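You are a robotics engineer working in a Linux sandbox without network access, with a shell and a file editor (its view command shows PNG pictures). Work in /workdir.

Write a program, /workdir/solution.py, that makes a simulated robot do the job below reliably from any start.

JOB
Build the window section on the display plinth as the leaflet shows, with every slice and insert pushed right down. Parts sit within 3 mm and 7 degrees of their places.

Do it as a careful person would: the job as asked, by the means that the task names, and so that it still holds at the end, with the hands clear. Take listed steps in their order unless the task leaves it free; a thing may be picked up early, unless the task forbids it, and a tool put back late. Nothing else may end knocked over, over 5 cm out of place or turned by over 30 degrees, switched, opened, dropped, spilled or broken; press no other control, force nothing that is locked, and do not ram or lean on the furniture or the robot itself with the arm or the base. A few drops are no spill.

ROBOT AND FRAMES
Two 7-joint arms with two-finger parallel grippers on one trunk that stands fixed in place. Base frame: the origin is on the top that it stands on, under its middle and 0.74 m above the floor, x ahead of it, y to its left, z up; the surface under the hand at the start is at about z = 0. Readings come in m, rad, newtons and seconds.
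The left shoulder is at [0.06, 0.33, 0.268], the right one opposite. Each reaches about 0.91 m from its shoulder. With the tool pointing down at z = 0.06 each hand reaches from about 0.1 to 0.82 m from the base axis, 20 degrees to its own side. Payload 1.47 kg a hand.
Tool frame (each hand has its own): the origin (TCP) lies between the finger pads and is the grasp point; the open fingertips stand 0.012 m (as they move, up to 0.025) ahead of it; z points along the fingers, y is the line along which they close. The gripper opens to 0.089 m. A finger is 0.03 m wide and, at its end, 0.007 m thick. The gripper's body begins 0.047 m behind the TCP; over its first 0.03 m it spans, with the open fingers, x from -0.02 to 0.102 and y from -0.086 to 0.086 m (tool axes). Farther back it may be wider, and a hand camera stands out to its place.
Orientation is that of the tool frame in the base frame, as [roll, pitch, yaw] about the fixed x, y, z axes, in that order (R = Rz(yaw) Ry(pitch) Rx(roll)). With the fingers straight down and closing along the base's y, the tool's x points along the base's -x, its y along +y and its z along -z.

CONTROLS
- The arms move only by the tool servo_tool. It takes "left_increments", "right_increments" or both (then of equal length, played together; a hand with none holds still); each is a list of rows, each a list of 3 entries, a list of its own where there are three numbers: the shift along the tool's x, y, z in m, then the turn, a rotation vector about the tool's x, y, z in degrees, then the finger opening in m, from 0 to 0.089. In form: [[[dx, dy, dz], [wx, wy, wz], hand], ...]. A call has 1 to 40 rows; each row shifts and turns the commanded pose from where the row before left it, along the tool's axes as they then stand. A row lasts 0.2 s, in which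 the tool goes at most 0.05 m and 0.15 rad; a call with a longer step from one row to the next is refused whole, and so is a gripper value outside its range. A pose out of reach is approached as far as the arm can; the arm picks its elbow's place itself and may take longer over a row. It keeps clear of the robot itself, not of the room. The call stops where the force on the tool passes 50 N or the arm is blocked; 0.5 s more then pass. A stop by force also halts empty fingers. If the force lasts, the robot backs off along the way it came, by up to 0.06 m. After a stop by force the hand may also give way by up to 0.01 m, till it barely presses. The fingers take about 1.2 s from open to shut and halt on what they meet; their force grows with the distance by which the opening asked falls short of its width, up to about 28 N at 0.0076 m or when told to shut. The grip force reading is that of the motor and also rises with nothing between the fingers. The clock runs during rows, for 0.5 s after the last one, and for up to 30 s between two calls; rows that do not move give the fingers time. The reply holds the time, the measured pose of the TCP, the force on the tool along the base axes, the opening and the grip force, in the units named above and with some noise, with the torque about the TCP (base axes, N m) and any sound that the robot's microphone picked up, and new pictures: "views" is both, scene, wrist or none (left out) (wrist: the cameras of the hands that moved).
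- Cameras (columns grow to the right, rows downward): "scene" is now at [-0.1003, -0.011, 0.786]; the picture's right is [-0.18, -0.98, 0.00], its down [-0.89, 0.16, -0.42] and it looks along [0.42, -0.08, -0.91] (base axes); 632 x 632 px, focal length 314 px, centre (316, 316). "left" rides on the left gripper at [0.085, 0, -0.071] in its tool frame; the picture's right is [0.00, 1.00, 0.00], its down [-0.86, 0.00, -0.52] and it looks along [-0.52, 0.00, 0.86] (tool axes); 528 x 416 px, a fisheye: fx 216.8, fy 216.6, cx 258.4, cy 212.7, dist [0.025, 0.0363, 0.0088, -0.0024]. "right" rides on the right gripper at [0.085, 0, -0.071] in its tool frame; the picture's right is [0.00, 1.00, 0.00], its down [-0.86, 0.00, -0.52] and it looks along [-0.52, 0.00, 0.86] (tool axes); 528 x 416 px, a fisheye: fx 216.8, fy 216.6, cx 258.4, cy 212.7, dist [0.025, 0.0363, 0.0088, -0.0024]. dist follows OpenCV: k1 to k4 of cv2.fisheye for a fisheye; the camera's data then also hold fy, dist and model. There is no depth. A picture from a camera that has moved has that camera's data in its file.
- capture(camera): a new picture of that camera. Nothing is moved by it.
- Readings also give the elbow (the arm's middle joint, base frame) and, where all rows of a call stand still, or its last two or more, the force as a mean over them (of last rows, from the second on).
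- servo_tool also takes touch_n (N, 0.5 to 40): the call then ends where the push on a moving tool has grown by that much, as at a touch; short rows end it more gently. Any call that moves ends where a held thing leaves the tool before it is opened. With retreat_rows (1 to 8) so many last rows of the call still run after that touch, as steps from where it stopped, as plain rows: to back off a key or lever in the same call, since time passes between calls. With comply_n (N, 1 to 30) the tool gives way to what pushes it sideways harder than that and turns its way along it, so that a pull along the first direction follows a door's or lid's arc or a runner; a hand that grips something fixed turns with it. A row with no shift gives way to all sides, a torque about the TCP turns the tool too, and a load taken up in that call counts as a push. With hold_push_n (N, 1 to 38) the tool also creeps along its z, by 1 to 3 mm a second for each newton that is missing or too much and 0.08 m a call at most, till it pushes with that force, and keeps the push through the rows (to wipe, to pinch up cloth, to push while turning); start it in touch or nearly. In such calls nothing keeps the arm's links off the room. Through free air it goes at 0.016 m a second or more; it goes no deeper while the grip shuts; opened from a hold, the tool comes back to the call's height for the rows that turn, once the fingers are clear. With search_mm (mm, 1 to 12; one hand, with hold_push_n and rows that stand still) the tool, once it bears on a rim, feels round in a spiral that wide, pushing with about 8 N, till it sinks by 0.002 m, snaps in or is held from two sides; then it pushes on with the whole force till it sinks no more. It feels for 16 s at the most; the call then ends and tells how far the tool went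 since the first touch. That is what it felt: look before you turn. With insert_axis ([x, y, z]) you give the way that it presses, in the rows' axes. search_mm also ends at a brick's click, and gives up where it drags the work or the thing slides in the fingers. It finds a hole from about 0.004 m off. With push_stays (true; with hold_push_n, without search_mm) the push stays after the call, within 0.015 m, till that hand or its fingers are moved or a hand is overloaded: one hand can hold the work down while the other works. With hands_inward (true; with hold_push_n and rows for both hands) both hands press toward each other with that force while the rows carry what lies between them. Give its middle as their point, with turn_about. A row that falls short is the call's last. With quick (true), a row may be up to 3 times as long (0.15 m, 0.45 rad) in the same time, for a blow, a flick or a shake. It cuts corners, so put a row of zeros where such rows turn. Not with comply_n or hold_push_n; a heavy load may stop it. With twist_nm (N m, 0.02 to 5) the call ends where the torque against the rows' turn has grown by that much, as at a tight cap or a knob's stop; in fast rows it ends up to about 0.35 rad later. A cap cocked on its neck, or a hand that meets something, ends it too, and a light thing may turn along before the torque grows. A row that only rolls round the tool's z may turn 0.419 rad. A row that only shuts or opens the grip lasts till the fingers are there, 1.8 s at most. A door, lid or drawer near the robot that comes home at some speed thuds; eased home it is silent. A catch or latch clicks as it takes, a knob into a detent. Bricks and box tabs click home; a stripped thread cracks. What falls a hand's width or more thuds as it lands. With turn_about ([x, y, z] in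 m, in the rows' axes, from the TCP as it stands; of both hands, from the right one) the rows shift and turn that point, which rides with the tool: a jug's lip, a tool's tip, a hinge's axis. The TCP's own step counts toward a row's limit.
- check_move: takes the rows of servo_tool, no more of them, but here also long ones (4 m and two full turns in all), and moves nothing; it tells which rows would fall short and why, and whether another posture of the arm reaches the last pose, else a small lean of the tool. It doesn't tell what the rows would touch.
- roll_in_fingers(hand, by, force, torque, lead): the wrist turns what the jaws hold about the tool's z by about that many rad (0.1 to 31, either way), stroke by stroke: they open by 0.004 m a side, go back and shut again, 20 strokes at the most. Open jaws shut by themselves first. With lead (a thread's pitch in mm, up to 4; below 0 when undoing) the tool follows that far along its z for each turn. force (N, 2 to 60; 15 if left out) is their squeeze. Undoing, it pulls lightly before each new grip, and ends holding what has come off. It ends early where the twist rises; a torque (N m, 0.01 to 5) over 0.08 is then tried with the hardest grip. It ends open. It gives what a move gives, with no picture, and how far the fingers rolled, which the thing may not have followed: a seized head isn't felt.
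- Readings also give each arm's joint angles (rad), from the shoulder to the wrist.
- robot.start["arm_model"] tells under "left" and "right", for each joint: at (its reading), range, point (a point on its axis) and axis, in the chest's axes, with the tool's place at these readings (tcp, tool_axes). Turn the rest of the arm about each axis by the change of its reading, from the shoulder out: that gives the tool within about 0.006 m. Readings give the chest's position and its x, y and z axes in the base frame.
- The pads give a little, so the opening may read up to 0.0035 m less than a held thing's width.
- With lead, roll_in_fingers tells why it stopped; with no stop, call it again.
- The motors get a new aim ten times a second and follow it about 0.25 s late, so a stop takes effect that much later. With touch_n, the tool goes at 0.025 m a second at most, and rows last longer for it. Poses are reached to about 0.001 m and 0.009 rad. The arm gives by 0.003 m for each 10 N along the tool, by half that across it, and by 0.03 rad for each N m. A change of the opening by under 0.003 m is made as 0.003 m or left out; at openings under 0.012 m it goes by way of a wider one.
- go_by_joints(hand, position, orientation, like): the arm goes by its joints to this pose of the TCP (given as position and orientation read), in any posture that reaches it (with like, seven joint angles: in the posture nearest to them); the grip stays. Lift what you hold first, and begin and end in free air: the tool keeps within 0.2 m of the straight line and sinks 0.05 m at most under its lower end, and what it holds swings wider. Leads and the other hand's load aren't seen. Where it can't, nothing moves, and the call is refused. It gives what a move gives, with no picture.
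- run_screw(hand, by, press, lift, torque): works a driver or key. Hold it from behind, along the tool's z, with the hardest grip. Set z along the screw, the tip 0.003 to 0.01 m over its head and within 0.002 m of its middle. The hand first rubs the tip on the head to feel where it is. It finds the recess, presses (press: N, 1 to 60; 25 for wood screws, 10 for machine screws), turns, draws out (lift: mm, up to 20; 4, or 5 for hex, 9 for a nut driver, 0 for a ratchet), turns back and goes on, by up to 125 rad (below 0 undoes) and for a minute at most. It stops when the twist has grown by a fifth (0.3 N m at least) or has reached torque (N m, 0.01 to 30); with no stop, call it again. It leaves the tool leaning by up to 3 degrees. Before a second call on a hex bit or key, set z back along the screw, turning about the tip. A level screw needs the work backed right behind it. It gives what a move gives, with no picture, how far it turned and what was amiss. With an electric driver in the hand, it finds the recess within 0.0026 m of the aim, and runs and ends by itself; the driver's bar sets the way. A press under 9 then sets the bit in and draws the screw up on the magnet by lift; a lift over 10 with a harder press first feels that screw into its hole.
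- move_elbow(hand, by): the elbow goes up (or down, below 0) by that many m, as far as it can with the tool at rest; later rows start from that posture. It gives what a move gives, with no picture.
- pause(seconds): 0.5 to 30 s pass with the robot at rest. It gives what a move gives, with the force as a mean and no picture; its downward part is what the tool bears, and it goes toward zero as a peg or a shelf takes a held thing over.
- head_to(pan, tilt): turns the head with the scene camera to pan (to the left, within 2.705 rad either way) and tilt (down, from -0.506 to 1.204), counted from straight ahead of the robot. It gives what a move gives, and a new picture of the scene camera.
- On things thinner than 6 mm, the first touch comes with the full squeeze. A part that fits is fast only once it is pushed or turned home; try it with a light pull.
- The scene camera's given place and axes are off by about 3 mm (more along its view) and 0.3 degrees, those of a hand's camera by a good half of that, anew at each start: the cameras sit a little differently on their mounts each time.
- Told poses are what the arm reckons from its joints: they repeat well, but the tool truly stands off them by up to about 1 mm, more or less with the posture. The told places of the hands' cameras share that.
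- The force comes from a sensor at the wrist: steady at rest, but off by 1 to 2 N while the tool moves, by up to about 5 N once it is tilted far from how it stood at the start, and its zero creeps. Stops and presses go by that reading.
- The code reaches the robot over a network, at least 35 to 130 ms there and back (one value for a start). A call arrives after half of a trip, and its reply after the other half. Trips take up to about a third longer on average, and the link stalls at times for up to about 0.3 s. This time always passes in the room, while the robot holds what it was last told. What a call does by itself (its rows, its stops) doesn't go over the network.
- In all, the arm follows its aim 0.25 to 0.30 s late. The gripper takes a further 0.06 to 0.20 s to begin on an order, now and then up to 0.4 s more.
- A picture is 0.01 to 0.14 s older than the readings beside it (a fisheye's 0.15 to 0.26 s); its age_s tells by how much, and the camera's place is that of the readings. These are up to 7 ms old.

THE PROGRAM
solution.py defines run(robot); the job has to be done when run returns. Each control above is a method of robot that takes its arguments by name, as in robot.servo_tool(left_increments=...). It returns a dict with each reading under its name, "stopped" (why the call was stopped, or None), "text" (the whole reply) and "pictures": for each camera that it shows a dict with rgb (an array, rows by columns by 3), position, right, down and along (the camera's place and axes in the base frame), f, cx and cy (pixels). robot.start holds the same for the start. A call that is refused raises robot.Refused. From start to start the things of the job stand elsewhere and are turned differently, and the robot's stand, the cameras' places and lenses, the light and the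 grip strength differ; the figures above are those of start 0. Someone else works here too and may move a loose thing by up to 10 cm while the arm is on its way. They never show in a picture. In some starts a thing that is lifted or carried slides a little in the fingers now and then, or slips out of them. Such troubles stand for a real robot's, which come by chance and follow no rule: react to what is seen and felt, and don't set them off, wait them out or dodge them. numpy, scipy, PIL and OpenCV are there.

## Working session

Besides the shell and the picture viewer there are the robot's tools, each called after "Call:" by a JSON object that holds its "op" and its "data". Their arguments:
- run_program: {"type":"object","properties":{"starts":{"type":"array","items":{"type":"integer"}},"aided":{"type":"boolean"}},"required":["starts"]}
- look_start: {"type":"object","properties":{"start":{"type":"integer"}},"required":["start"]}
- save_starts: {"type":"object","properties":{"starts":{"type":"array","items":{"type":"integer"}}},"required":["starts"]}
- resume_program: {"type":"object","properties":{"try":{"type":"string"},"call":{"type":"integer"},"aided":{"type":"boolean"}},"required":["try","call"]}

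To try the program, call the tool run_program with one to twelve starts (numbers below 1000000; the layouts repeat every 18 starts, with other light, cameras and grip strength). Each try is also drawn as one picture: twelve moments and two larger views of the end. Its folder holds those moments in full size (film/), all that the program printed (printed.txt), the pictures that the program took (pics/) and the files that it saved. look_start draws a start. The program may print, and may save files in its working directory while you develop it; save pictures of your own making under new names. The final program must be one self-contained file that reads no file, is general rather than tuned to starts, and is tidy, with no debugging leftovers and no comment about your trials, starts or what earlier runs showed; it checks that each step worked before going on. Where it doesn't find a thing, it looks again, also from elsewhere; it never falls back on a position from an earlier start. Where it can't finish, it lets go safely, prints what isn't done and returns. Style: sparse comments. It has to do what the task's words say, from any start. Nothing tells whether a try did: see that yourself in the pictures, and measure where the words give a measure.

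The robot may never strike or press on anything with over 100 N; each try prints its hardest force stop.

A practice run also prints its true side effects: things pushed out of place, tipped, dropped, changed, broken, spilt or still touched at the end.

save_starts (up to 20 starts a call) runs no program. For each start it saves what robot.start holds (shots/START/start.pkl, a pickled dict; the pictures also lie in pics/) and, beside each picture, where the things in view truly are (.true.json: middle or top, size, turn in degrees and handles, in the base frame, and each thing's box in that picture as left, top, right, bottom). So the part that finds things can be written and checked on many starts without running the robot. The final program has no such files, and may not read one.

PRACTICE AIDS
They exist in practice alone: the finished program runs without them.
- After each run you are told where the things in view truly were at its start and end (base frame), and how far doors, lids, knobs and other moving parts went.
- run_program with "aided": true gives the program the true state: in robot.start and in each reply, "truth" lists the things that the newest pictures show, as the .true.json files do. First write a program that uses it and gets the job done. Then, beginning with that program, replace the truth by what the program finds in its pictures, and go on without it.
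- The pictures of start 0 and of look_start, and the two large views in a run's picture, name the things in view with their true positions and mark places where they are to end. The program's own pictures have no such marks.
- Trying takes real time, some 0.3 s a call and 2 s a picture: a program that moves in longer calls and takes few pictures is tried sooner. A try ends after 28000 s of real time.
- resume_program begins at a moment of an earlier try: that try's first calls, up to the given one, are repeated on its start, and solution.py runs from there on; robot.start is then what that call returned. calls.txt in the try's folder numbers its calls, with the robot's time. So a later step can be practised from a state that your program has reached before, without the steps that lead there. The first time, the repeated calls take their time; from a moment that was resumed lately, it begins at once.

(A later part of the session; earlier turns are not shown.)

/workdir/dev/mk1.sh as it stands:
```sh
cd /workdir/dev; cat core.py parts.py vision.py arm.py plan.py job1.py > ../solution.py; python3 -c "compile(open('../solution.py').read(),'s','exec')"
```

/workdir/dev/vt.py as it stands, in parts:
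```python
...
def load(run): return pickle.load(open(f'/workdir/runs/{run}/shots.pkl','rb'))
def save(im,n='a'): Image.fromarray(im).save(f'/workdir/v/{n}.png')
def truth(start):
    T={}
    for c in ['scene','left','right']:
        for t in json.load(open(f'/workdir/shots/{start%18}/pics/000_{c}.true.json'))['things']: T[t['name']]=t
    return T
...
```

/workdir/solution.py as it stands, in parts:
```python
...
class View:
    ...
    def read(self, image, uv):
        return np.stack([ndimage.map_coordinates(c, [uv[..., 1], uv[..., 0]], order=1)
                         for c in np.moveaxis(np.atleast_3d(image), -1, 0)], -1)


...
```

```bash
cd /workdir/dev; cat arm.py plan.py
```

```text
# ---------------------------------------------------------------- the arms

DOWN = np.diag([-1.0, 1.0, -1.0])
WIDEST = 0.089
BODY = [np.array(b) for b in ([[-0.022, -0.086, -0.08], [0.022, 0.086, -0.05]],
                              [[-0.022, -0.036, -0.11], [0.104, 0.036, -0.047]],
                              [[-0.05, -0.05, -0.3], [0.05, 0.05, -0.08]])]


def tool_at(p, yaw=0.0, lean=0.0):
    """The tool pointing down; a positive lean lowers the camera's side."""
    return pose(p, rot(EZ * yaw) @ rot(-EY * lean) @ DOWN)


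def heading(T):
    return math.atan2(-T[0, 1], T[1, 1])


def tip_ahead(gap):
    """The fingers swing on 55 mm links, so their tips advance as they close."""
    return math.sqrt(0.055 ** 2 - (gap / 2 - 0.009) ** 2) - 0.030


def finger_boxes(gap):
    tip, y = tip_ahead(gap), gap / 2
    boxes = []
    for x, y0, y1, z0, z1 in [(0.015, y, y + 0.008, tip - 0.032, tip), (0.016, y, y + 0.02, tip - 0.048, tip - 0.032),
                              (0.02, y, y + 0.042, -0.08, tip - 0.048)]:
        boxes += [np.array([[-x, y0, z0], [x, y1, z1]]), np.array([[-x, -y1, z0], [x, -y0, z1]])]
    return boxes


def hand_boxes(gap):
    return finger_boxes(gap) + BODY


def solids(things):
    """Middles, axes and half sizes of the boxes of things given as (pose, boxes)."""
    rows = [(apply(T, box.mean(0)), T[:3, :3].T, (box[1] - box[0]) / 2) for T, boxes in things for box in boxes]
    return [np.array(column) for column in zip(*rows)]


def clearance(first, second):
    """A lower bound on the distance between two sets of solids, below zero where they overlap."""
    (a, A, ha), (b, B, hb) = first, second
    A, B = np.broadcast_arrays(A[:, None], B[None])
    across = np.cross(A[:, :, :, None], B[:, :, None]).reshape(len(a), len(b), 9, 3)
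    axes = unit(np.concatenate([A, B, across + 1e-6 * EZ], 2))
    apart = np.abs(np.einsum('ijkx,ijx->ijk', axes, b[None] - a[:, None]))
    apart -= np.einsum('ijkn,in->ijk', np.abs(axes @ A.swapaxes(2, 3)), ha)
    apart -= np.einsum('ijkn,jn->ijk', np.abs(axes @ B.swapaxes(2, 3)), hb)
    return float(apart.max(2).min())


def legs(start, stops, shift, turn, ease=False):
    """Poses along stops given as (pose, unwrapped heading), at most shift and turn apart."""
    out = []
    for (A, a), (B, b) in zip([start, *stops], stops):
        Sa, Sb = rot(-EZ * a) @ A[:3, :3], rot(-EZ * b) @ B[:3, :3]
        swing, d = rotvec(Sa.T @ Sb), B[:3, 3] - A[:3, 3]
        n = max(1, math.ceil(np.linalg.norm(d) / shift), math.ceil((abs(b - a) + np.linalg.norm(swing)) / turn))
        steps = np.array([0.5] + [1.0] * (n - 1) + [0.5]) if ease and n > 1 else np.ones(n)
        for s in np.cumsum(steps) / steps.sum():
            out.append(pose(A[:3, 3] + d * s, rot(EZ * (a + (b - a) * s)) @ Sa @ rot(swing * s)))
    return out


class Arm:
    """One arm; aim is its commanded pose and turn the unwrapped heading of that."""

    def __init__(self, robot, side, state):
        self.robot, self.side, self.state = robot, side, state
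        self.sign = 1 if side == 'left' else -1
        self.mount = np.eye(4)
        self.opening = self.gap
        self.aim = self.T
        self.turn = heading(self.aim)

    def reading(self, name):
        return self.state[f'{self.side}_{name}']

    @property
    def T(self):
        return pose(self.reading('position'), Rotation.from_euler('xyz', self.reading('orientation')).as_matrix())

    @property
    def gap(self):
        return self.reading('finger_gap')

    @property
    def force(self):
        return np.array(self.reading('contact_force'))

    @property
    def torque(self):
        return np.array(self.reading('torque'))

    def near(self, T):
        return T, self.turn + wrap(heading(T) - self.turn)

    def rows(self, poses):
        rows = []
        for A, B in zip([self.aim, *poses], poses):
            step = inv(A) @ B
            rows.append([step[:3, 3].tolist(), (rotvec(step[:3, :3]) / DEG).tolist(), float(self.opening)])
        return {f'{self.side}_increments': rows}

    def reaches(self, stops):
        poses = legs((self.aim, self.turn), stops, 0.12, 0.6)
        if len(poses) > 40:
            poses = legs((self.aim, self.turn), stops, 0.5, 1.5)
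        try:
            self.why = self.robot.check_move(**self.rows(poses))['text']
            return 'short' not in self.why
        except self.robot.Refused as e:
            self.why = str(e)
            return False

    def send(self, poses, **options):
        """Play the poses; tells whether the tool got there unhindered."""
        self.state.update(self.robot.servo_tool(**self.rows(poses), **{'views': 'none', **options}))
        passed = min(range(len(poses)), key=lambda k: np.linalg.norm((poses[k] - self.T) @ [0.1, 0, 0, 1]))
        give = (5 + 0.8 * np.linalg.norm(self.force)) * MM
        arrived = not self.state['stopped'] and np.linalg.norm(self.T[:3, 3] - poses[-1][:3, 3]) < give
        for T in poses if arrived else poses[:passed + 1]:
            self.turn += wrap(heading(T) - self.turn)
        self.aim = poses[-1]
        if not arrived:
            self.aim, self.turn = self.near(self.T)
        return arrived

    def follow(self, stops, speed=1.0, **options):
        poses = legs((self.aim, self.turn), stops, 0.045 * speed, 0.14 * min(1.0, 1.3 * speed), ease=True)
        return all(self.send(poses[k:k + 40], **options) for k in range(0, len(poses), 40))

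    def move(self, T, speed=1.0, **options):
        return self.follow([self.near(T)], speed, **options)

    def settle(self, T, speed=0.5):
        """Move to T in free air and take out what is left of the error, down to the arm's own steps."""
        for _ in range(3):
            if not self.move(T, speed):
                return False
            shift, twist = self.T[:3, 3] - T[:3, 3], rotvec(self.T[:3, :3] @ T[:3, :3].T)
            shift, twist = shift * (np.abs(shift) > 0.65 * MM), twist * (np.abs(twist) > 0.4 * DEG)
            if not shift.any() and not twist.any():
                break
            self.aim = pose(T[:3, 3] + shift, rot(twist) @ T[:3, :3])
        return True

    def creep(self, goal):
        """Step down to goal, steering against the arm's give and yielding to side forces.

        Yields the height left, the force and the torque after each step."""
        self.send([self.aim] * 3)
        rest, slack, force, stride = np.r_[self.force, self.torque], np.zeros(2), np.zeros(3), 3 * MM
        for _ in range(70):
            step = goal[:3, 3] - self.T[:3, 3]
            if step[2] > -0.5 * MM:
                break
            if force[2] > 2:
                slack = np.clip(slack + 0.5 * (force[:2] * 0.25 * MM - step[:2] - slack), -2.5 * MM, 2.5 * MM)
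                step[:2] = 0.8 * (step[:2] + slack) + force[:2] * 0.12 * MM
            else:
                step[:2] = (step[:2] + slack) * (np.abs(step[:2] + slack) > 0.55 * MM)
            step[2] = np.clip(step[2], -stride, -1 * MM)
            end = shifted(self.aim, step)
            self.send([shifted(self.aim, step / 2)] + [end] * 3)
            before, (force, torque) = force, np.split(np.r_[self.force, self.torque] - rest, 2)
            stride = 4.5 * MM if force[2] > 8 and abs(force[2] - before[2]) < 1.5 else 2.5 * MM
            yield self.T[2, 3] - goal[2, 3], force, torque

    def relax(self):
        self.move(self.T, 0.1)

    def grip(self, opening):
        self.opening = float(np.clip(opening, 0, WIDEST))
        self.send([self.aim])

    def look(self):
        self.send([self.aim], views='wrist')
        return hand_view(self.state['pictures'][self.side], self.mount, self.T, self.gap)

    def home(self):
        """Take the parking place in the usual posture, from which the wrist can turn either way."""
        T = tool_at((0.30, self.sign * 0.52, 0.36), self.sign * math.pi / 2)
        angles = Rotation.from_matrix(T[:3, :3]).as_euler('xyz').tolist()
        self.state.update(self.robot.go_by_joints(hand=self.side, position=T[:3, 3].tolist(), orientation=angles,
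                                                  like=[0.35, -0.8, -0.7, 2.3, -0.55, 1.5, -1.7]))
        self.aim = self.T
        self.turn = heading(self.aim)


# ---------------------------------------------------------------- planning

# Where the fingers can take each part: pad middle x, y (mm), closing direction (degrees), width, depth of the tips (mm).
GRIPS = {
    'cill': [(2.5, -13, 0, 28, 22), (2.5, -42, 0, 28, 22)],
    'frame': [(-10, 0, 90, 70, 22), (-10, -4, 0, 54, 22)],
    'sash': [(4, 0, 90, 68, 22), (-1, -1, 0, 48, 22)],
    'square steel': [(0, 0, 90, 31, 20), (0, 0, 0, 31, 20)],
    'wide steel': [(0, 0, 90, 32, 20), (0, 0, 0, 41, 20)],
    'yellow foam': [(0, 0, 90, 12, 20)],
    'green foam': [(0, 0, 90, 11.5, 20)],
    'glazing': [(-3, 0, 90, 28, 22), (0, 0, 0, 70, 22)],
    'bridge': [(0, 0, 0, 5, 16)],
    'bead': [(0, -6, 0, 20, 16), (-2, 0.5, 90, 23, 20)],
}
LEANS = {0: 0.0, -15: 0.3, -30: 0.7, -45: 1.3, -60: 2.5, 15: 0.7, 30: 2.5}
CRUISE = 0.128
BENCH = (np.eye(4), [np.array([[-1, -1, -0.1], [1, 1, 0]])])
SLAB = np.array([[-0.125, -0.09, 0], [0.125, 0.09, DECK]])
POSTS = solids([(flat(x, y, k * math.pi / 4), [np.array([[-r, -0.42 * r, 0], [r, 0.42 * r, top]])]) for k in range(4)
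                for x, y, r, top in [(0, 0, 0.045, 0.9), (0.06, 0.33, 0.06, 0.35), (0.06, -0.33, 0.06, 0.35)]])


def lowest(T, boxes):
    return min(apply(T, corners(box))[:, 2].min() for box in boxes)


def raised(T, by):
    return shifted(T, EZ * by)


def posture(arm, T):
    """T with its heading wound into the wrist's range, and how awkward it is for the arm."""
    wrist = (T[:3, 3] - 0.247 * T[:3, 2])[:2]
    own, other = wrist - (0.06, arm.sign * 0.33), wrist - (0.06, -arm.sign * 0.33)
    middle = arm.sign * 2.85 + 0.7 * math.atan2(own[1], own[0])
    off = wrap(heading(T) - middle)
    tight = [0.2 - np.hypot(*own), np.hypot(*own) - 0.6, 0.13 - np.hypot(*wrist), 0.3 - np.hypot(*other)]
    return (T, middle + off), (off / math.pi) ** 6 + 25 * sum(max(0, t) for t in tight)


def routes(start, goal, room, load=()):
    """Clear ways from start to goal, both (pose, heading), that go up over everything on the bench."""
    def body(T):
        return [(T, hand_boxes(0.06))] + [(T @ held, boxes) for held, boxes in load]

    def above(T, turn):
        return raised(T, max(0, CRUISE - min(lowest(*thing) for thing in body(T)))), turn

    def clear(T):
        return clearance(solids(body(T)), room) > 6 * MM and (not load or clearance(solids(body(T)[1:]), POSTS) > 0)

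    def cramped(T):
        x, y = (T[:3, 3] - 0.247 * T[:3, 2])[:2]
        return min(np.hypot(x - 0.06, abs(y) - 0.33), np.hypot(T[0, 3] - 0.06, abs(T[1, 3]) - 0.33), x + 0.08) < 0.2

    a, b = above(*start), above(*goal)
    ways = [[b], *([(pose((x, T[1, 3], T[2, 3] + z), T[:3, :3]), turn) for T, turn in (a, b)] + [b]
                   for x, z in [(0.32, 0), (0.26, 0), (0.26, 0.12)])]
    if np.hypot(*(a[0] - b[0])[:2, 3]) + 0.1 * abs(a[1] - b[1]) > 0.13 and any(map(cramped, legs(a, [b], 0.04, 0.4))):
        ways = ways[1:] + ways[:1]
    for stops in ways:
        if all(map(clear, legs(a, stops, 0.03, 0.25))):
            yield [a, *stops, goal]


class Grasp:
    """A way to hold a part: G is the tool's pose in the part's frame."""

    def __init__(self, shape, grip, flip, lean):
        x, y, direction, width, depth = grip
        self.width, self.cost = width * MM, LEANS[lean]
        self.wide = min(WIDEST, self.width + 16 * MM)
        G = tool_at((x * MM, y * MM, 0), (direction - 90 + flip) * DEG, lean * DEG)
        G = G @ pose((0, 0, 0.01 - tip_ahead(self.width)))
        tips = shape.height - (depth + 8 * abs(math.sin(lean * DEG))) * MM
        self.G = raised(G, tips - lowest(G, finger_boxes(self.width)))
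        self.rise = shape.height + 0.015 - lowest(self.G, finger_boxes(self.wide))

    def room(self, T, others):
        return min(clearance(solids([(T @ self.G, hand_boxes(gap))]), others) for gap in (self.width, self.wide))

    def short(self, T, others):
        """How far above T the part has to be let go for the fingers to stay clear."""
        for lift in np.arange(0, 31) * MM:
            if clearance(solids([(raised(T @ self.G, lift), hand_boxes(self.width + 4 * MM))]), others) > 1 * MM:
                return lift
        return None
```

```bash
cd /workdir/dev; cat job1.py
```

```text
NAMES = {'cill': 'cill slice', 'frame': 'frame slice', 'sash': 'sash slice', 'square steel': 'square steel insert', 'wide steel': 'wide steel insert', 'yellow foam': 'yellow foam insert', 'green foam': 'green foam insert', 'glazing': 'glazing slice', 'bridge': 'blue glazing bridge', 'bead': 'bead slice', 'plinth': 'display plinth', 'holder': 'insert holder', 'leaflet': 'leaflet'}
import pickle
np.set_printoptions(precision=2, suppress=True, linewidth=200)

ENTRY = {'frame': [(3, 0, 14), (0, 0, 14)], 'sash': [(0, -3, 14), (0, 0, 14)], 'bead': [(2.5, -2.5, 14), (0, 0, 14)],
         'glazing': [(-1.5, -2.5, 15), (-1.5, 0, 15), (-1.5, 0, 5), (0.3, 0, 5)]}


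def dpose(A, B):
    D = inv(B) @ A
    return np.r_[D[:3, 3] / MM, rotvec(D[:3, :3]) / DEG]


GAP, BIAS, BIAS2, LAST = 0.022, np.zeros(3), np.zeros(3), 'wide steel'


class Job:
    def __init__(self, robot):
        self.robot, self.state = robot, dict(robot.start)
        self.arms = [Arm(robot, side, self.state) for side in ('left', 'right')]
        self.where, self.built, self.furniture = {}, [], []
        self.truth = {t['name']: t for t in robot.start.get('truth', [])}
        self.shots = []

    def true(self, name):
        self.truth.update({t['name']: t for t in self.state.get('truth', [])})
        t = self.truth[NAMES[name]]
        return flat(*t['centre'][:2], t['yaw'] * DEG, t['foot_top_z'][0])

    def look(self, arm, tag):
        view = arm.look()
        self.true('plinth')
        self.shots.append(dict(tag=tag, hand=arm.side, pic=self.state['pictures'][arm.side], mount=arm.mount.copy(), where=dict(self.where), truth=dict(self.truth),
                               state={k: v for k, v in self.state.items() if k != 'pictures'}))
        return view

    def things(self, but=()):
        return [(T, SHAPES[name].boxes) for name, T in self.where.items() if name not in but]

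    def room(self, but=()):
        return solids(self.things(but) + self.furniture + [BENCH, (self.where['plinth'], [SLAB])])

    def seat(self, name):
        host, x, y = SEATS[name]
        T = self.where[host]
        return flat(*apply(T, (x * MM, y * MM, 0))[:2], yaw_of(T), DECK)

    def go(self, arm, T):
        for stops in routes((arm.aim, arm.turn), posture(arm, T)[0], self.room()):
            if arm.reaches(stops):
                return arm.follow(stops)
        return False

    def park(self, arm):
        if arm.sign * arm.aim[1, 3] < 0.5 or arm.aim[2, 3] < 0.29:
            self.go(arm, tool_at((0.30, arm.sign * 0.52, 0.30), arm.sign * math.pi / 2))

    def use(self, arm):
        """Park the other arm, and take this arm's own reckoning of the plinth."""
        for other in self.arms:
            if other is not arm:
                self.park(other)
        change = arm.plinth @ inv(self.where['plinth'])
        for name in ['plinth', *self.built]:
            self.where[name] = change @ self.where[name]

    def prepare(self):
        for arm in self.arms:
            if arm.aim[2, 3] < 0.36:
                arm.move(raised(arm.aim, 0.36 - arm.aim[2, 3]))
            arm.home()
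        self.state.update(self.robot.head_to(pan=0.0, tilt=1.1))
        if 'display plinth' not in self.truth:
            self.truth['display plinth'] = dict(centre=[0.26, 0, 0], yaw=-90, foot_top_z=[0, 0])
            self.truth['insert holder'] = dict(centre=[0.419, 0.012, 0], yaw=-91, foot_top_z=[0, 0])
        for n in SHAPES:
            try: self.where[n] = self.true(n)
            except KeyError: print('no truth', n)
        L = self.true('leaflet')
        slope = pose((0, -0.0965, 0), rot(EX * 62 * DEG))
        self.furniture = [(L @ slope, [np.array([[-0.21, 0, -0.1], [0.21, 0.3, 0]])]),
                          (self.true('holder'), [np.array([[-0.062, -0.031, 0], [0.062, 0.031, 0.022]])])]
        for arm in self.arms[::-1]:
            views = []
            for yaw, z in ((180, 0.15), (90, 0.06), (90, 0.15), (0, 0.06), (0, 0.15)):
                yaw *= arm.sign * DEG
                p = apply(self.where['plinth'], (0, -0.03, z)) + rot(EZ * yaw) @ EX * 0.02
                if self.go(arm, tool_at(p, yaw)):
                    views.append(self.look(arm, 'calib'))
            arm.plinth = calibrate(views, self.where['plinth'])
            print(arm.side, len(views), dpose(arm.plinth, self.true('plinth')), arm.mount[:3, 3] / MM)
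            self.use(arm)
            if arm.side == 'right': self.park(arm)

    def spots(self, name, arm):
        """Free places on the bench where the part can be set down and taken anew."""
        others, T = solids(self.things([name]) + self.furniture + [(self.where['plinth'], [SLAB])]), self.where[name]
        spots = [flat(x, arm.sign * y) for x in np.arange(0.26, 0.5, 0.04) for y in np.arange(0.04, 0.5, 0.04)]
        probe = [np.array([[-0.02, -0.02, 0], [0.02, 0.02, 0.2]])]
        return sorted(spots, key=lambda S: 0.1 * np.linalg.norm(S[:3, 3] - T[:3, 3]) -
                      min(0.09, clearance(solids([(S, probe)]), others)))[:1]

    def plans(self, name):
        shape, T, room, found = SHAPES[name], self.where[name], self.room([name]), []
        seats = [self.seat(name) @ flat(0, 0, 2 * math.pi * k / shape.turns) for k in range(shape.turns)]
        spots = {arm: [S @ flat(0, 0, k * math.pi / 2) for S in self.spots(name, arm) for k in range(4)] for arm in self.arms}
        for rank, grip in enumerate(GRIPS[name]):
            for flip in (0, 180):
                for lean in LEANS:
                    grasp = Grasp(shape, grip, flip, lean)
                    free = grasp.room(T, room)
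                    if free < 2 * MM or grasp.room(T, POSTS) < 0 or clearance(solids([(grasp.G, BODY)]), solids([(np.eye(4), shape.boxes)])) < 3 * MM:
                        continue
                    ends = [(end, grasp.short(end, room), True) for end in seats]
                    for arm in self.arms:
                        pick, effort = posture(arm, T @ grasp.G)
                        effort += grasp.cost + 0.3 * rank + 40 * max(0, 0.012 - free) + max(0, -arm.sign * T[1, 3])
                        if effort > 6:
                            continue
                        for end, short, final in ends + [(end, 0.0, False) for end in spots[arm] if grasp.room(end, room) > 8 * MM]:
                            if short is not None and (short < 13 * MM or SEATS[name][0] != 'plinth'):
                                put, strain = posture(arm, raised(end @ grasp.G, short))
                                cost = effort + strain + 10 * short + 0.05 * abs(pick[1] - put[1]) + (grasp.cost if final else 2)
                                found.append((cost, arm, grasp, pick, put, end, short, final, lean))
        return sorted(found, key=lambda plan: plan[0])

    def choose(self, name):
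        shape, ways, checks = SHAPES[name], {}, 0
        for plan in self.plans(name):
            cost, arm, grasp, pick, put, end, short, final, lean = plan
            if checks > 80:
                break
            self.use(arm)
            if (arm, grasp) not in ways:
                ways[arm, grasp] = None
                for stops in itertools.islice(routes((arm.aim, arm.turn), pick, self.room()), 2):
                    checks += 1
                    if arm.reaches(stops):
                        ways[arm, grasp] = stops
                        break
            there = ways[arm, grasp]
            if there:
                for back in itertools.islice(routes(pick, put, self.room([name]), [(inv(grasp.G), shape.boxes)]), 2):
                    checks += 1
                    if arm.reaches(there + back):
                        print(f'--- {name}: {checks} checks {arm.side} cost {cost:.2f} lean {lean} w {grasp.width} yaw {pick[1] / DEG:.0f}->{put[1] / DEG:.0f} short {short / MM:.0f} final {final} t {self.state["time"]}')
                        return plan, there, back
        print('no plan', name, checks)

    def step(self, name):
        shape = SHAPES[name]
        chosen = self.choose(name)
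        if not chosen: return False
        (cost, arm, grasp, pick, put, end, short, final, lean), there, back = chosen
        G, width, rise = grasp.G, grasp.width, grasp.rise
        arm.opening = grasp.wide
        if not arm.follow(there[:-1] + [(raised(pick[0], rise), pick[1])]):
            print('stopped on the way', self.state['stopped'])
        view = self.look(arm, 'pre ' + name)
        T0 = self.true(name)
        if np.linalg.norm(T0[:3, 3] - self.where[name][:3, 3]) > 5 * MM:
            print('MOVED', dpose(T0, self.where[name]), T0[:3, 3])
            self.where[name] = T0
            return self.step(name)
        if shape.colour not in ('white', 'steel'):
            stop = (arm.aim, arm.turn)
            side = min((posture(arm, tool_at(apply(T0, (0, 0, 0.135)), heading(pick[0]) + k * 70 * DEG)) for k in (-1, 1)), key=lambda p: p[1])[0]
            arm.follow([(raised(stop[0], 0.02), stop[1]), side]); self.look(arm, 'side ' + name); arm.follow([(raised(stop[0], 0.02), stop[1]), stop])
        loose = 2 * DEG if name in ('bridge', 'yellow foam', 'green foam') else 0.01 * DEG
        T, q, k = fit([view], shape, self.where[name], [3 * MM, 3 * MM, 0.1 * MM, loose, loose, 4 * DEG], (8, 5, 3, 2, 1.5), blockers=self.things([name]))
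        print('pre fit', dpose(T, T0), round(q, 2), k)
        T = T if q > 0.4 and 'foam' not in name and name != 'bridge' else T0
        arm.settle(raised(T @ G, rise))
        ok = arm.move(T @ G, 0.3, touch_n=4)
        self.tries = getattr(self, 'tries', []) + [name]
        if self.tries.count(name) > 3: return False
        arm.grip(0 if shape.colour != 'white' else width - (8 if name not in ('glazing',) else 3) * MM)
        print('grip', ok, self.state['stopped'], arm.gap, arm.reading('grip_force'), arm.force)
        if not ok or abs(arm.gap - width) > 10 * MM:
            self.look(arm, 'badgrip'); print('BAD GRIP', dpose(self.true(name), T0)); return False
        held = inv(arm.T) @ T
        del self.where[name]
        ok = arm.follow([arm.near(raised(arm.aim, back[1][0][2, 3] - arm.aim[2, 3]))], 0.4)
        if not ok:
            print('LIFT', self.state['stopped'], self.state['text']); return self.lost(arm, name)
        view = self.look(arm, 'lift ' + name)
        def inhand(): return apply(inv(arm.T), self.truth[NAMES[name]]['centre']) / MM - apply(inv(G), (0, 0, shape.height / 2)) / MM, self.truth[NAMES[name]]['tilt']
        print('INHAND lift', name, *inhand())
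        sigma = [3 * MM, 0.5 * MM, 3 * MM, 0.5 * DEG, 4 * DEG, 0.5 * DEG]
        H, q, k = fit([view], shape, arm.T @ held, sigma, (8, 5, 3, 2, 1.5), frame=arm.T)
        print('lift held', dpose(H @ inv(held), arm.T), round(q, 2), k, 'vs truth', dpose(H, self.true(name)), arm.gap)
        if q > 0.4 and shape.colour == 'white': held = inv(arm.T) @ H
        elif np.linalg.norm(apply(arm.T @ held, (0, 0, shape.height / 2)) - self.truth[NAMES[name]]['centre']) > 2.5 * MM: print('SLID'); held = inv(arm.T) @ self.true(name)
        near = solids([(end, shape.boxes)])
        mouth = max([apply(Tb, box[1])[2] for Tb, boxes in self.things() for box in boxes if clearance(solids([(Tb, [box])]), near) < 4.5 * MM] + [0.03])
        hover = mouth + 6 * MM - end[2, 3]
        ok = arm.follow(back[1:-1] + [(raised(end @ inv(held), hover), put[1])], 0.8)
        if not ok:
            print('CARRY', self.state['stopped'], self.state['text']); return self.lost(arm, name)
        view = self.look(arm, 'hover ' + name)
        H, q, k = fit([view], shape, arm.T @ held, sigma, (8, 5, 3, 2, 1.5), frame=arm.T, blockers=self.things())
        print('hover held', dpose(H @ inv(held), arm.T), round(q, 2), k, 'vs truth', dpose(H, self.true(name)), self.truth[NAMES[name]]['tilt'], arm.gap)
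        if q > 0.4 and shape.colour == 'white': held = inv(arm.T) @ H
        elif np.linalg.norm(apply(arm.T @ held, (0, 0, shape.height / 2)) - self.truth[NAMES[name]]['centre']) > 2.5 * MM: print('SLID'); held = inv(arm.T) @ self.true(name)
        print('INHAND hover', name, *inhand())
        host = SEATS[name][0]
        if final:
            P, q, k = fit([view], SHAPES[host], self.where[host], [MM, MM, 0.3 * MM, 1e-4, 1e-4, 0.5 * DEG], (4, 3, 2, 1.5), blockers=self.things([host]) + [(H, shape.boxes)])
            print('host', dpose(P, self.where[host]), round(q, 2), k)
            seat = self.seat(name)
            end = flat(*seat[:2, 3], yaw_of(seat) + round(wrap(yaw_of(end) - yaw_of(seat)) / (math.pi / 2)) * math.pi / 2, DECK)
            if q > 0.4 and k > 40:
                end = P @ inv(self.where[host]) @ end
                end[2, 3] = DECK
        goal = end @ inv(held)
        entry = [np.array(p) * MM for p in ENTRY.get(name, []) if final] or [np.array([0, 0, hover])]
        def at(p): return shifted(goal, self.where['plinth'][:3, :3] @ p)
        p = np.r_[entry[0][:2], hover]
        arm.settle(at(p))
        print('settled', dpose(arm.T @ held, raised(end, hover)), 'F', arm.force)
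        insert = host != 'plinth' and final
        if insert:
            depth = SHAPES[host].height - 24 * MM
            h = max(short, depth); rim = SHAPES[host].height; off = BIAS
            for attempt in range(6):
                caught = False
                for left, F, M in arm.creep(shifted(at(np.array([0, 0, h])), off)):
                    inside = rim - h - left
                    rz = (arm.T @ held)[2, 3] - arm.T[2, 3]
                    r = np.array([rz * F[0] - M[1], M[0] + rz * F[1], 0]) / max(F[2], 1)
                    if F[2] > 2: print(f'   in {inside / MM:.1f}', F, (arm.T[:2, 3] - goal[:2, 3]) / MM, self.state['stopped'] or '')
                    caught = F[2] > 5 and inside < 1.8 * MM
                    if caught or F[2] > 27: break
                if not caught: break
                print('CAUGHT')
                arm.relax()
                arm.move(raised(arm.aim, 4 * MM), 0.1)
                off = off - unit(r) * 1.5 * MM
                arm.settle(shifted(at(np.array([0, 0, rim + 3 * MM])), off))
        else:
            for target in entry + [np.r_[entry[-1][:2], short or -3 * MM]]:
                n = math.ceil(np.linalg.norm(target - p) / ((6 if name in ('bridge', 'bead', 'glazing') else 30) * MM))
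                for q in np.linspace(p, target, n + 1)[1:]:
                    ok = arm.move(at(q), 0.1, touch_n=8)
                    if np.linalg.norm(arm.force) > 2 or not ok: print(f'  h {q / MM}', dpose(arm.T @ held, end), 'F', arm.force, (self.state['stopped'] or '')[:90], self.state.get('sound', ''))
                    if not ok: break
                p = target
                if not ok: break
            if (arm.T @ held)[2, 3] - end[2, 3] > short + 8 * MM:
                print('STUCK', dpose(arm.T @ held, end)); self.look(arm, 'stuck')
                return False
        arm.relax()
        self.look(arm, 'in ' + name)
        if self.truth[NAMES[name]]['foot_top_z'][0] > DECK + (SHAPES[host].height - 2 * MM if insert else 0.014): print('NOT IN', self.truth[NAMES[name]]); return False
        print('before release', dpose(self.true(name), self.true('plinth') @ flat(0, 0, 0, DECK)), self.truth[NAMES[name]]['tilt'], self.truth[NAMES[name]]['foot_top_z'], arm.force)
        released = arm.T @ held
        arm.grip(width + 4 * MM)
        arm.settle(raised(goal, (hover if insert else short) + rise))
        view = self.look(arm, 'after ' + name)
        T, q, k = fit([view], shape, end, [2 * MM, 2 * MM, 3 * MM, DEG, DEG, 2 * DEG], (8, 5, 3, 2, 1.5), blockers=self.things())
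        print('after', dpose(T, end), round(q, 2), k, 'truth', dpose(self.true(name), self.true('plinth') @ flat(0, 0, 0, DECK)), self.truth[NAMES[name]]['tilt'], self.truth[NAMES[name]]['foot_top_z'])
        self.where[name] = end
        if not final: return self.step(name)
        self.built.append(name)
        if self.truth[NAMES[name]]['foot_top_z'][0] > 0.0185:
            gap = 0.014 if 'foam' in name else GAP
            top = np.r_[apply(released, (0, 0, shape.height))[:2], DECK + shape.height] + BIAS2
            yaw = heading(goal) + 45 * DEG
            if 'foam' in name:
                top += self.where['plinth'][:3, 1] * -7.5 * MM
                yaw = yaw_of(self.where['plinth']) + math.pi / 2
            P = min((posture(arm, tool_at(top + EZ * tip_ahead(gap), yaw + k * math.pi / (1 if 'foam' in name else 2))) for k in range(4)), key=lambda p: p[1] + 0.1 * abs(p[0][1] - arm.turn))[0]
            arm.opening = gap
            h = self.truth[NAMES[name]]['foot_top_z'][0] - DECK
            arm.follow([(raised(P[0], h + 30 * MM), P[1])])
            P = P[0]
            arm.settle(raised(P, h + 5 * MM))
            log = [0]
            for left, F, M in arm.creep(raised(P, -0.7 * MM if 'foam' in name else -1.5 * MM)):
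                log.append(F[2]); print('   p', (arm.T[:3, 3] - P[:3, 3]) / MM, F, round(arm.gap / MM, 1))
                if F[2] > 44 or left < 2.5 * MM and F[2] > np.median(log[-5:]) + 3: break
            print('   press', np.round(log[1:]).astype(int), 'end', (arm.T[:3, 3] - P[:3, 3]) / MM, F, arm.gap)
            arm.move(arm.T, 0.1)
            arm.settle(raised(P, 0.04))
            self.look(arm, 'pressed ' + name)
            print('truth', dpose(self.true(name), self.true('plinth') @ flat(0, 0, 0, DECK)), self.truth[NAMES[name]]['tilt'], self.truth[NAMES[name]]['foot_top_z'], self.truth[NAMES[host]]['foot_top_z'])
        return True

    def lost(self, arm, name):
        self.state.update(self.robot.pause(seconds=1))
        print('LOST', name, arm.T[:3, 3], arm.gap, self.state['text'][-300:])
        self.look(arm, 'lost ' + name)
        T = self.true(name); print(self.truth[NAMES[name]])
        arm.opening = WIDEST
        for yaw in (0, 90, 180):
            if self.go(arm, tool_at((*T[:2, 3], 0.16), yaw * arm.sign * DEG)): self.look(arm, 'lying ' + name)
        return False

    def push(self, arm, goal, limit, ref):
        zero = arm.force
        for k in range(60):
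            d = goal[:3, 3] - arm.T[:3, 3]
            if d[2] > -0.7 * MM or (arm.force - zero)[2] > limit: break
            d[2] = max(d[2] - 0.5 * MM, -4 * MM)
            ok = arm.send([shifted(arm.aim, d / 2), shifted(arm.aim, d), shifted(arm.aim, d)])
            print('   push', (arm.T[:3, 3] - ref[:3, 3]) / MM, arm.force - zero, np.array(arm.reading('torque')) * 1e3, round(arm.gap / MM, 1), (self.state['stopped'] or '')[:50], self.state.get('sound', ''))
            if not ok: break


class Counter:
    def __init__(self, robot):
        self.robot, self.n, self.start, self.Refused = robot, 0, robot.start, robot.Refused
    def __getattr__(self, k):
        def call(**kw):
            self.n += 1
            return getattr(self.robot, k)(**kw)
        return call


def run(robot):
    import glob
    robot = Counter(robot)
    job = Job(robot)
    try:
        if robot.start['time'] > 0:
            f = sorted(glob.glob(f'/workdir/runs/*/snap_*_{robot.start["time"]:.1f}.pkl'))[-1]
            robot.n = int(f.split('_')[-2])
            mine, arms = pickle.load(open(f, 'rb'))
            job.__dict__.update(mine)
            for arm, d in zip(job.arms, arms): arm.__dict__.update(d)
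        else:
            job.prepare()
        for name in SEATS:
            if name in job.built: continue
            pickle.dump(({k: v for k, v in job.__dict__.items() if k not in ('robot', 'state', 'arms', 'shots')},
                         [{k: v for k, v in a.__dict__.items() if k not in ('robot', 'state')} for a in job.arms]),
                        open(f'snap_{name.replace(" ", "")}_{robot.n}_{job.state["time"]:.1f}.pkl', 'wb'))
            if not job.step(name) or name == LAST: break
        else:
            for arm in job.arms: job.park(arm)
    finally:
        pickle.dump(job.shots, open('shots.pkl', 'wb'))
        print('\n' * 3, 'built', job.built)
```

```bash
cd /workdir; sh dev/mk1.sh; ls runs | tail -30; ls runs/026_start5 | head -40; cat dev/vt.py dev/T.py dev/show.py dev/t1.py
```

```text
007_start30
007_start31
007_start33
008_start0
008_start11
008_start12
009_start0
010_start0
011_start0
012_start0
013_start0
014_start0
015_start0
016_start0
017_start3
018_start3
019_start3
020_start3
021_start3
022_start3
023_start3
024_start3
025_start3
026_start1
026_start2
026_start4
026_start5
026_start6
026_start7
027_start3
calls.txt
film
film.png
pics
printed.txt
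shots.pkl
snap_bead_402_535.2.pkl
snap_bridge_365_488.0.pkl
snap_cill_37_52.8.pkl
snap_frame_59_82.9.pkl
snap_glazing_332_448.4.pkl
snap_greenfoam_291_396.5.pkl
snap_sash_87_120.3.pkl
snap_squaresteel_115_161.4.pkl
snap_widesteel_171_234.0.pkl
snap_yellowfoam_227_310.1.pkl
solution.py
import numpy as np, cv2, pickle, math, json
from PIL import Image
def proj(pic,P):
    d=np.asarray(P,float)-pic['position']
    x=d@pic['right'];y=d@pic['down'];z=d@pic['along']
    if 'dist' in pic:
        r=np.hypot(x,y)+1e-12; t=np.arctan2(r,z);k=pic['dist'];t2=t*t
        td=t*(1+t2*(k[0]+t2*(k[1]+t2*(k[2]+t2*k[3]))))
        return np.stack([pic['f']*td*x/r+pic['cx'],pic['fy']*td*y/r+pic['cy']],-1)
    return np.stack([pic['f']*x/z+pic['cx'],pic['f']*y/z+pic['cy']],-1)
def rect(pic,o,ex,ey,w,h,res,interp=cv2.INTER_CUBIC):
    u=(np.arange(int(w/res))+.5)*res-w/2; v=(np.arange(int(h/res))+.5)*res-h/2
    P=np.asarray(o)+u[None,:,None]*np.asarray(ex)+v[:,None,None]*np.asarray(ey)
    m=proj(pic,P).astype(np.float32)
    return cv2.remap(pic['rgb'],m[...,0],m[...,1],interp)
def load(run): return pickle.load(open(f'/workdir/runs/{run}/shots.pkl','rb'))
def save(im,n='a'): Image.fromarray(im).save(f'/workdir/v/{n}.png')
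def truth(start):
    T={}
    for c in ['scene','left','right']:
        for t in json.load(open(f'/workdir/shots/{start%18}/pics/000_{c}.true.json'))['things']: T[t['name']]=t
    return T
def grid(im,w,h,res,step=10):
    im=im.copy()
    for k in range(-20,21):
        x=int(round((k*step*1e-3+w/2)/res)); y=int(round((h/2-k*step*1e-3)/res))
        if 0<=x<im.shape[1]:
            im[::3,x]=(0,255,255); cv2.putText(im,str(k*step),(x+2,12),0,0.45,(255,255,0),1)
        if 0<=y<im.shape[0]:
            im[y,::3]=(0,255,255); cv2.putText(im,str(k*step),(2,y-2),0,0.45,(255,255,0),1)
    return im
def topview(pic,t,w,h,res,z=None,dyaw=0):
    a=math.radians(t['yaw']+dyaw); ex=np.array([math.cos(a),math.sin(a),0]); ey=np.array([-math.sin(a),math.cos(a),0])
    return rect(pic,[*t['centre'][:2],t['foot_top_z'][1] if z is None else z],ex,-ey,w,h,res)
import sys,time,pickle,glob
for f in ['core','parts','vision','arm']: exec(open(f'/workdir/dev/{f}.py').read())
import vt
np.set_printoptions(precision=2,suppress=True,linewidth=200)
NAMES = {'cill': 'cill slice', 'frame': 'frame slice', 'sash': 'sash slice', 'square steel': 'square steel insert', 'wide steel': 'wide steel insert', 'yellow foam': 'yellow foam insert', 'green foam': 'green foam insert', 'glazing': 'glazing slice', 'bridge': 'blue glazing bridge', 'bead': 'bead slice', 'plinth': 'display plinth'}
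def tpose(st,n):
    t=vt.truth(st)[NAMES.get(n,n)]; return flat(*t['centre'][:2],t['yaw']*DEG,t['foot_top_z'][0])
def mkview(s,mounts):
    if not s['hand']: return View(s['pic'])
    h=s['hand']; st=s['state']
    return hand_view(s['pic'],mounts[h],pose(st[h+'_position'],Rotation.from_euler('xyz',st[h+'_orientation']).as_matrix()),st[h+'_finger_gap'])
def err(T,Q,turns=1): return np.r_[(T[:2,3]-Q[:2,3])*1e3, wrap(yaw_of(T)-yaw_of(Q),2*math.pi/turns)/DEG]
import sys,vt,numpy as np,cv2
run=sys.argv[1]; S=vt.load(run)
keys=sys.argv[2].split(',')
sel=[s for s in S if any(k in s['tag'] for k in keys)]
ims=[]
for s in sel[:12]:
    im=s['pic']['rgb'][20:380,60:460].copy(); cv2.putText(im,s['tag'],(3,14),0,0.5,(255,0,255),1); ims.append(im)
while len(ims)%4: ims.append(0*ims[0])
vt.save(np.vstack([np.hstack(ims[i:i+4]) for i in range(0,len(ims),4)]))
print([s['tag'] for s in sel])
exec(open('T.py').read())
for run in sorted(glob.glob('../runs/00[67]_*')):
    st=int(run.split('start')[1]); S=pickle.load(open(run+'/shots.pkl','rb'))
    mounts={'left':np.eye(4),'right':np.eye(4)}
    V=[mkview(s,mounts) for s in S]
    t0=time.time()
    c=candidates(V[:1],SHAPES['plinth'],(0.05,-0.35),(0.55,0.35),cell=3*MM,count=1)[0]
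    out=f'{st} plinth {c[0]:.2f} {err(c[1],tpose(st,"plinth"))}'
    for h in mounts:
        vs=[v for v,s in zip(V,S) if s['hand']==h and s['tag']=='calib']
        if not vs: continue
        c2=candidates(vs,SHAPES['plinth'],c[1][:2,3]-.03,c[1][:2,3]+.03,count=1)[0]
        P=calibrate(vs,c2[1]); out+=f' | {h[0]} {err(P,tpose(st,"plinth"))} m {mounts[h][:3,3]*1e3} q {fit(vs,SHAPES["plinth"],P,[1e-6]*6,(1.5,))[1]:.2f}'
    print(out)
    sv=[v for v,s in zip(V,S) if s['tag']=='survey']
    out=''
    for n in SEATS:
        sh=SHAPES[n]; base=0.005 if sh.colour in('yellow','green','blue') else 0
        C=candidates(sv,sh,(0.02,-0.65),(0.7,0.6),base)
        Q=tpose(st,n); txt=''
        for sc,T in C[:3]:
            vs=[v for v in sv if np.linalg.norm(v.T[:3,3]-T[:3,3])<0.5] or sv
            T2,q,k=fit(vs,sh,T,[5*MM,5*MM,1e-4,1e-3,1e-3,.1],(3,2,1.5))
            e=err(T2,Q,sh.turns); ok=np.hypot(*e[:2])<6
            txt+=f' {sc:.2f}/{q:.2f}'+(('*' if abs(e[2])<5 else '?') if ok else '')
        out+=f'{n[:4]}:{txt} '
        if n=='wide steel': out+='\n   '
    print('  ',out,round(time.time()-t0))
```

Call:
{"op": "resume_program", "data": {"try": "026_start5", "call": 171, "aided": true}}

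```text
start 5: the program ran to its end; ended at 328 s after 66 calls; force stops 0; side effects: none; picture: runs/028_start5/film.png
truly, at the start (base frame, m): cill slice middle [0.539, 0.015, 0.02], turned -105.0 degrees; frame slice middle [0.351, -0.411, 0.025], turned 4.0 degrees; sash slice middle [0.209, 0.236, 0.03], turned -152.0 degrees; bead slice middle [0.415, -0.506, 0.045], turned -124.0 degrees; glazing slice middle [0.482, -0.388, 0.038], turned -108.0 degrees; square steel insert middle [0.504, -0.475, 0.037], turned -80.0 degrees; wide steel insert middle [0.424, 0.316, 0.042], turned 79.0 degrees; yellow foam insert middle [0.529, -0.072, 0.04], turned -3.0 degrees; green foam insert middle [0.526, -0.114, 0.045], turned -3.0 degrees; blue glazing bridge middle [0.524, -0.154, 0.052], turned -93.0 degrees; leaflet middle [0.694, -0.266, 0.133], turned -95.0 degrees; insert holder middle [0.526, -0.114, 0.011], turned -93.0 degrees; display plinth middle [0.36, -0.15, 0.016], turned -90.0 degrees
truly, at the end (base frame, m): cill slice middle [0.368, -0.055, 0.038], turned -90.0 degrees; frame slice middle [0.339, -0.109, 0.043], turned -90.0 degrees; sash slice middle [0.324, -0.159, 0.048], turned -89.0 degrees; bead slice middle [0.415, -0.506, 0.045], turned -124.0 degrees; glazing slice middle [0.482, -0.388, 0.038], turned -108.0 degrees; square steel insert middle [0.339, -0.106, 0.055], turned -90.0 degrees; wide steel insert middle [0.324, -0.158, 0.06], turned 91.0 degrees; yellow foam insert middle [0.529, -0.072, 0.04], turned -3.0 degrees; green foam insert middle [0.526, -0.114, 0.045], turned -3.0 degrees; blue glazing bridge middle [0.524, -0.154, 0.052], turned -93.0 degrees; display plinth middle [0.36, -0.15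, 0.016], turned -90.0 degrees; insert holder middle [0.526, -0.114, 0.011], turned -93.0 degrees; leaflet middle [0.694, -0.266, 0.133], turned -95.0 degrees
--- wide steel: 2 checks left cost 0.02 lean 0 w 0.032 yaw 79->90 short 0 final True t 237.6
pre fit [-0.35 -1.01  0.02 -0.    0.    0.37] 0.78 272
grip True None 0.0319 27.5 [-0.3 -0.2  0.3]
INHAND lift wide steel [-0.41  0.59 -0.35] 1
lift held [ 0.18 -1.01 -0.09 -0.6   0.16 -0.05] 0.73 248 vs truth [-0.33 -0.81  0.02  0.6   0.16 -0.58] 0.0319
hover held [ 0.78 -1.06 -0.14 -0.5   0.28  0.11] 0.7 249 vs truth [-1.41 -0.84  0.27  0.5   0.51 -0.86] 1 0.0319
INHAND hover wide steel [-0.53  0.43 -0.15] 1
host [ 0.31  0.03  0.26  0.   -0.    0.14] 0.79 384
settled [-0.99  0.19  0.52 -0.    0.23  0.24] F [-0.1 -0.3 -1.3]
   in 3.3 [-0.7  1.3  4.2] [ 0.31 -0.04] 
   in 3.3 [-1.2  1.1  7.3] [0.31 0.06] 
   in 3.4 [-1.   2.7 11.6] [0.31 0.06] 
   in 3.4 [-1.7  4.1 14.9] [ 0.31 -0.04] 
   in 3.4 [-0.9  3.5 16.8] [0.11 0.16] 
   in 3.8 [-1.2  3.1 20.4] [-0.09  0.56] 
   in 4.7 [-1.2  2.5 21.7] [-0.09  0.86] 
   in 8.7 [-1.4  2.5 22.3] [0.11 0.66] 
   in 9.9 [-1.3  2.7 26. ] [-0.09  0.96] 
   in 10.4 [-1.6  1.7 28. ] [-0.29  0.46] 
before release [   9.  -36.   52.   -0.   -0. -179.] 0 [0.07, 0.154] [ 0.   2.2 -2.9]
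after [-6.16 -2.72 11.31 -2.04 -0.65  4.39] 0.27 259 truth [   8.  -36.   50.   -0.   -0. -179.] 0 [0.068, 0.152]
   p [-0.09  0.22 52.04] [ 0.   0.  -0.2] 22.4
   p [ 0.11  0.02 50.24] [0.3 0.  2. ] 22.4
   p [ 0.11 -0.18 50.14] [-0.7  1.7  5.8] 22.4
   p [ 0.11 -0.08 50.14] [-1.5  2.   9.8] 22.4
   p [ 0.11 -0.28 50.04] [-1.   2.9 12.5] 22.4
   p [ 0.21 -0.18 50.04] [-1.5  3.2 16.6] 22.7
   p [ 1.31  1.02 49.54] [ 0.6  3.4 19.9] 22.4
   p [ 1.31  1.02 49.94] [ 0.1  3.4 22.9] 18.5
   p [ 0.91  0.52 49.54] [-0.5  4.3 26.9] 18.8
   p [ 0.61  1.52 47.64] [-0.7  2.9 27.6] 19.3
   p [ 0.51  1.52 43.84] [-0.9  2.6 27.7] 19.3
   p [ 0.51  2.12 38.54] [-0.7  1.3 26.6] 18.8
   p [ 0.41  1.82 34.24] [-0.9  2.4 27.3] 19.3
   p [ 0.71  2.02 30.34] [-0.6  1.6 27.2] 18.8
   p [ 0.31  2.32 25.44] [-0.8  1.3 26.8] 18.8
   p [ 0.11  2.82 20.54] [ 0.2  0.2 26.7] 18.8
   p [ 0.31  2.62 15.54] [-0.6  0.7 26.6] 18.8
   p [ 0.31  2.32 11.74] [ 0.2  1.3 27.7] 18.8
   p [0.31 2.22 7.04] [ 0.2  1.3 26.9] 18.8
   p [0.41 2.92 3.04] [ 0.1  0.5 27.6] 18.8
   p [0.41 2.32 0.04] [-1.2  3.6 31.7] 19.3
   press [ 0  2  6 10 12 17 20 23 27 28 28 27 27 27 27 27 27 28 27 28 32] end [0.41 2.32 0.04] [-1.2  3.6 31.7] 0.0193
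truth [   8.  -36.   -0.   -0.   -0. -179.] 1 [0.018, 0.103] [0.018, 0.078]



 built ['cill', 'frame', 'sash', 'square steel', 'wide steel']
```

```bash
cd /workdir/dev; grep -n "survey" -B12 -A6 ../runs/007_start30/solution.py | tail -50; python3 - <<'E'
exec(open('T.py').read())
for st in range(18):
    t=vt.truth(st)
    print(st,' '.join(f"{k[:4]}({v['centre'][0]*100:.0f},{v['centre'][1]*100:.0f})" for k,v in sorted(t.items()) if 'foam' not in k and 'blue' not in k), t['leaflet']['yaw'] if 'leaflet' in t else '', t['insert holder']['yaw'])
print(t['leaflet'])
E
```

```text
433-    def park(a):
434-        up = shifted(a.aim, [0, 0, max(0, 0.32 - a.aim[2, 3])])
435-        ok = a.follow([a.near(up), (tool_at((0.28, a.sign * 0.56, 0.34), a.sign * 45 * DEG), a.sign * 45 * DEG)])
436-        if not ok: print('park', a.side, state['stopped'])
437-    for a in arms.values(): park(a)
438-    r = robot.head_to(pan=0.0, tilt=1.1); state.update(r)
439-    truth.update({t['name']: t for t in state['truth']})
440-    shots.append(dict(tag='scene', hand=None, pic=r['pictures']['scene']))
441-    Tt = lambda n: flat(*truth[NAMES[n]]['centre'][:2], truth[NAMES[n]]['yaw'] * DEG, truth[NAMES[n]]['foot_top_z'][0])
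442-    for a in arms.values():
443-        for x, y, z, yaw in [(0.28, 0.52, 0.26, 45), (0.44, 0.40, 0.29, 0), (0.42, 0.18, 0.29, 0), (0.24, 0.13, 0.26, 0)]:
444-            yaw *= a.sign * DEG
445:            if not a.follow([(tool_at((x, a.sign * y, z), yaw), yaw)]): print('survey', a.side, x, y, state['stopped'], a.T[:3, 3])
446:            shot(a, 'survey')
447-        P = Tt('plinth')
448-        for yaw in (0, 90, 180):
449-            yaw *= a.sign * DEG
450-            p = apply(P, (0, -0.03, 0.125)) + rot(EZ * yaw) @ EX * 0.04
451-            st = [(tool_at(p, yaw), yaw)]
452-            if not a.reaches(st): print('calib', a.side, yaw, a.why); continue
0 bead(31,-45) cill(30,5) disp(26,-15) fram(19,-38) glaz(38,-36) inse(42,-11) leaf(58,-18) sash(7,16) squa(40,-46) wide(35,26) -94.0 -87.0
1 bead(35,-41) cill(31,7) disp(36,-15) fram(23,-34) glaz(44,-37) inse(52,-8) leaf(69,-21) sash(34,20) squa(30,-54) wide(38,35) -93.0 -85.0
2 bead(10,-42) cill(34,14) disp(16,-10) fram(22,-32) glaz(34,-26) inse(32,-13) leaf(50,-23) sash(8,17) squa(32,-38) wide(27,32) -92.0 -96.0
3 bead(36,-45) cill(30,8) disp(36,-15) fram(28,-38) glaz(56,-29) inse(53,-13) leaf(70,-4) sash(39,24) squa(43,-50) wide(34,33) -94.0 -94.0
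4 bead(38,-45) cill(37,11) disp(31,-10) fram(22,-30) glaz(41,-33) inse(46,-7) leaf(63,-9) sash(13,20) squa(27,-40) wide(44,26) -84.0 -90.0
5 bead(42,-51) cill(54,2) disp(36,-15) fram(35,-41) glaz(48,-39) inse(53,-11) leaf(69,-27) sash(21,24) squa(50,-48) wide(42,32) -95.0 -93.0
6 bead(45,-33) cill(39,19) disp(36,-5) fram(25,-25) glaz(32,-34) inse(54,-9) leaf(71,8) sash(18,13) squa(44,-42) wide(36,37) -89.0 -93.0
7 bead(40,-41) cill(36,11) disp(31,-10) fram(25,-34) glaz(51,-24) inse(50,-12) leaf(66,-15) sash(22,17) squa(44,-48) wide(47,21) -89.0 -82.0
8 bead(30,-41) cill(39,22) disp(36,-5) fram(18,-26) glaz(41,-32) inse(53,-7) leaf(70,-11) sash(19,17) squa(59,-36) wide(60,33) -87.0 -93.0
9 bead(28,-37) cill(44,22) disp(36,-5) fram(34,-28) glaz(51,-25) inse(52,-2) leaf(68,-11) sash(23,27) squa(46,-37) wide(57,23) -97.0 -90.0
10 bead(38,-48) cill(33,13) disp(31,-10) fram(41,-37) glaz(45,-24) inse(46,-7) leaf(64,-17) sash(25,28) squa(30,-50) wide(47,28) -81.0 -90.0Traceback (most recent call last):
  File "<stdin>", line 4, in <module>
KeyError: 'insert holder'
```

View /workdir/start0/pics/000_scene.png

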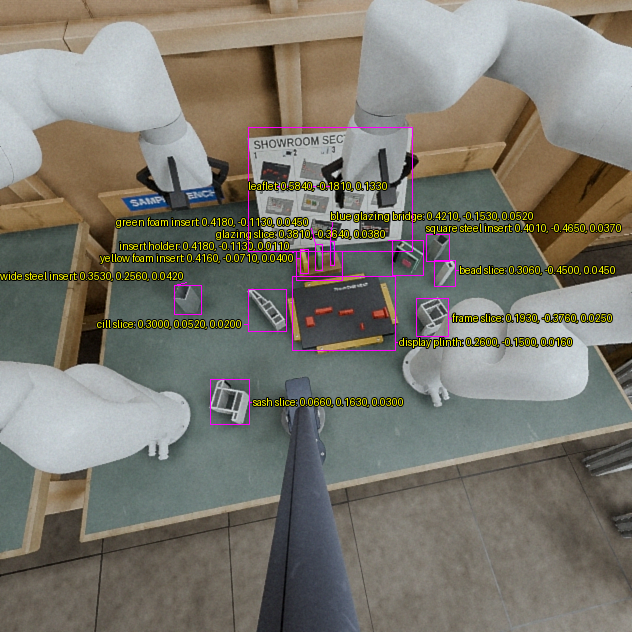

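```bash
cd /workdir/dev; ls ../runs | grep -E "^00[67]"; python3 - <<'E'
exec(open('T.py').read())
S=vt.load('007_start30')
ims=[s['pic']['rgb'][:360] for s in S if s['tag']=='survey']
vt.save(np.vstack([np.hstack(ims[:3]),np.hstack(ims[3:6]),np.hstack(ims[6:8]+[0*ims[0]])]))
sc=[]
for run in sorted(glob.glob('../runs/00[67]_*'))[:12]:
    S=pickle.load(open(run+'/shots.pkl','rb')); sc.append(S[0]['pic']['rgb'][110:460,90:540])
vt.save(np.vstack([np.hstack(sc[i:i+4]) for i in range(0,12,4)]),'b')
E
```

```text
006_start14
006_start2
007_start18
007_start21
007_start23
007_start26
007_start29
007_start30
007_start31
007_start33Traceback (most recent call last):
  File "<stdin>", line 8, in <module>
    return _nx.concatenate(arrs, 0, dtype=dtype, casting=casting)
           ~~~~~~~~~~~~~~~^^^^^^^^^^^^^^^^^^^^^^^^^^^^^^^^^^^^^^^
ValueError: all the input array dimensions except for the concatenation axis must match exactly, but along dimension 1, the array at index 0 has size 1800 and the array at index 2 has size 900
```

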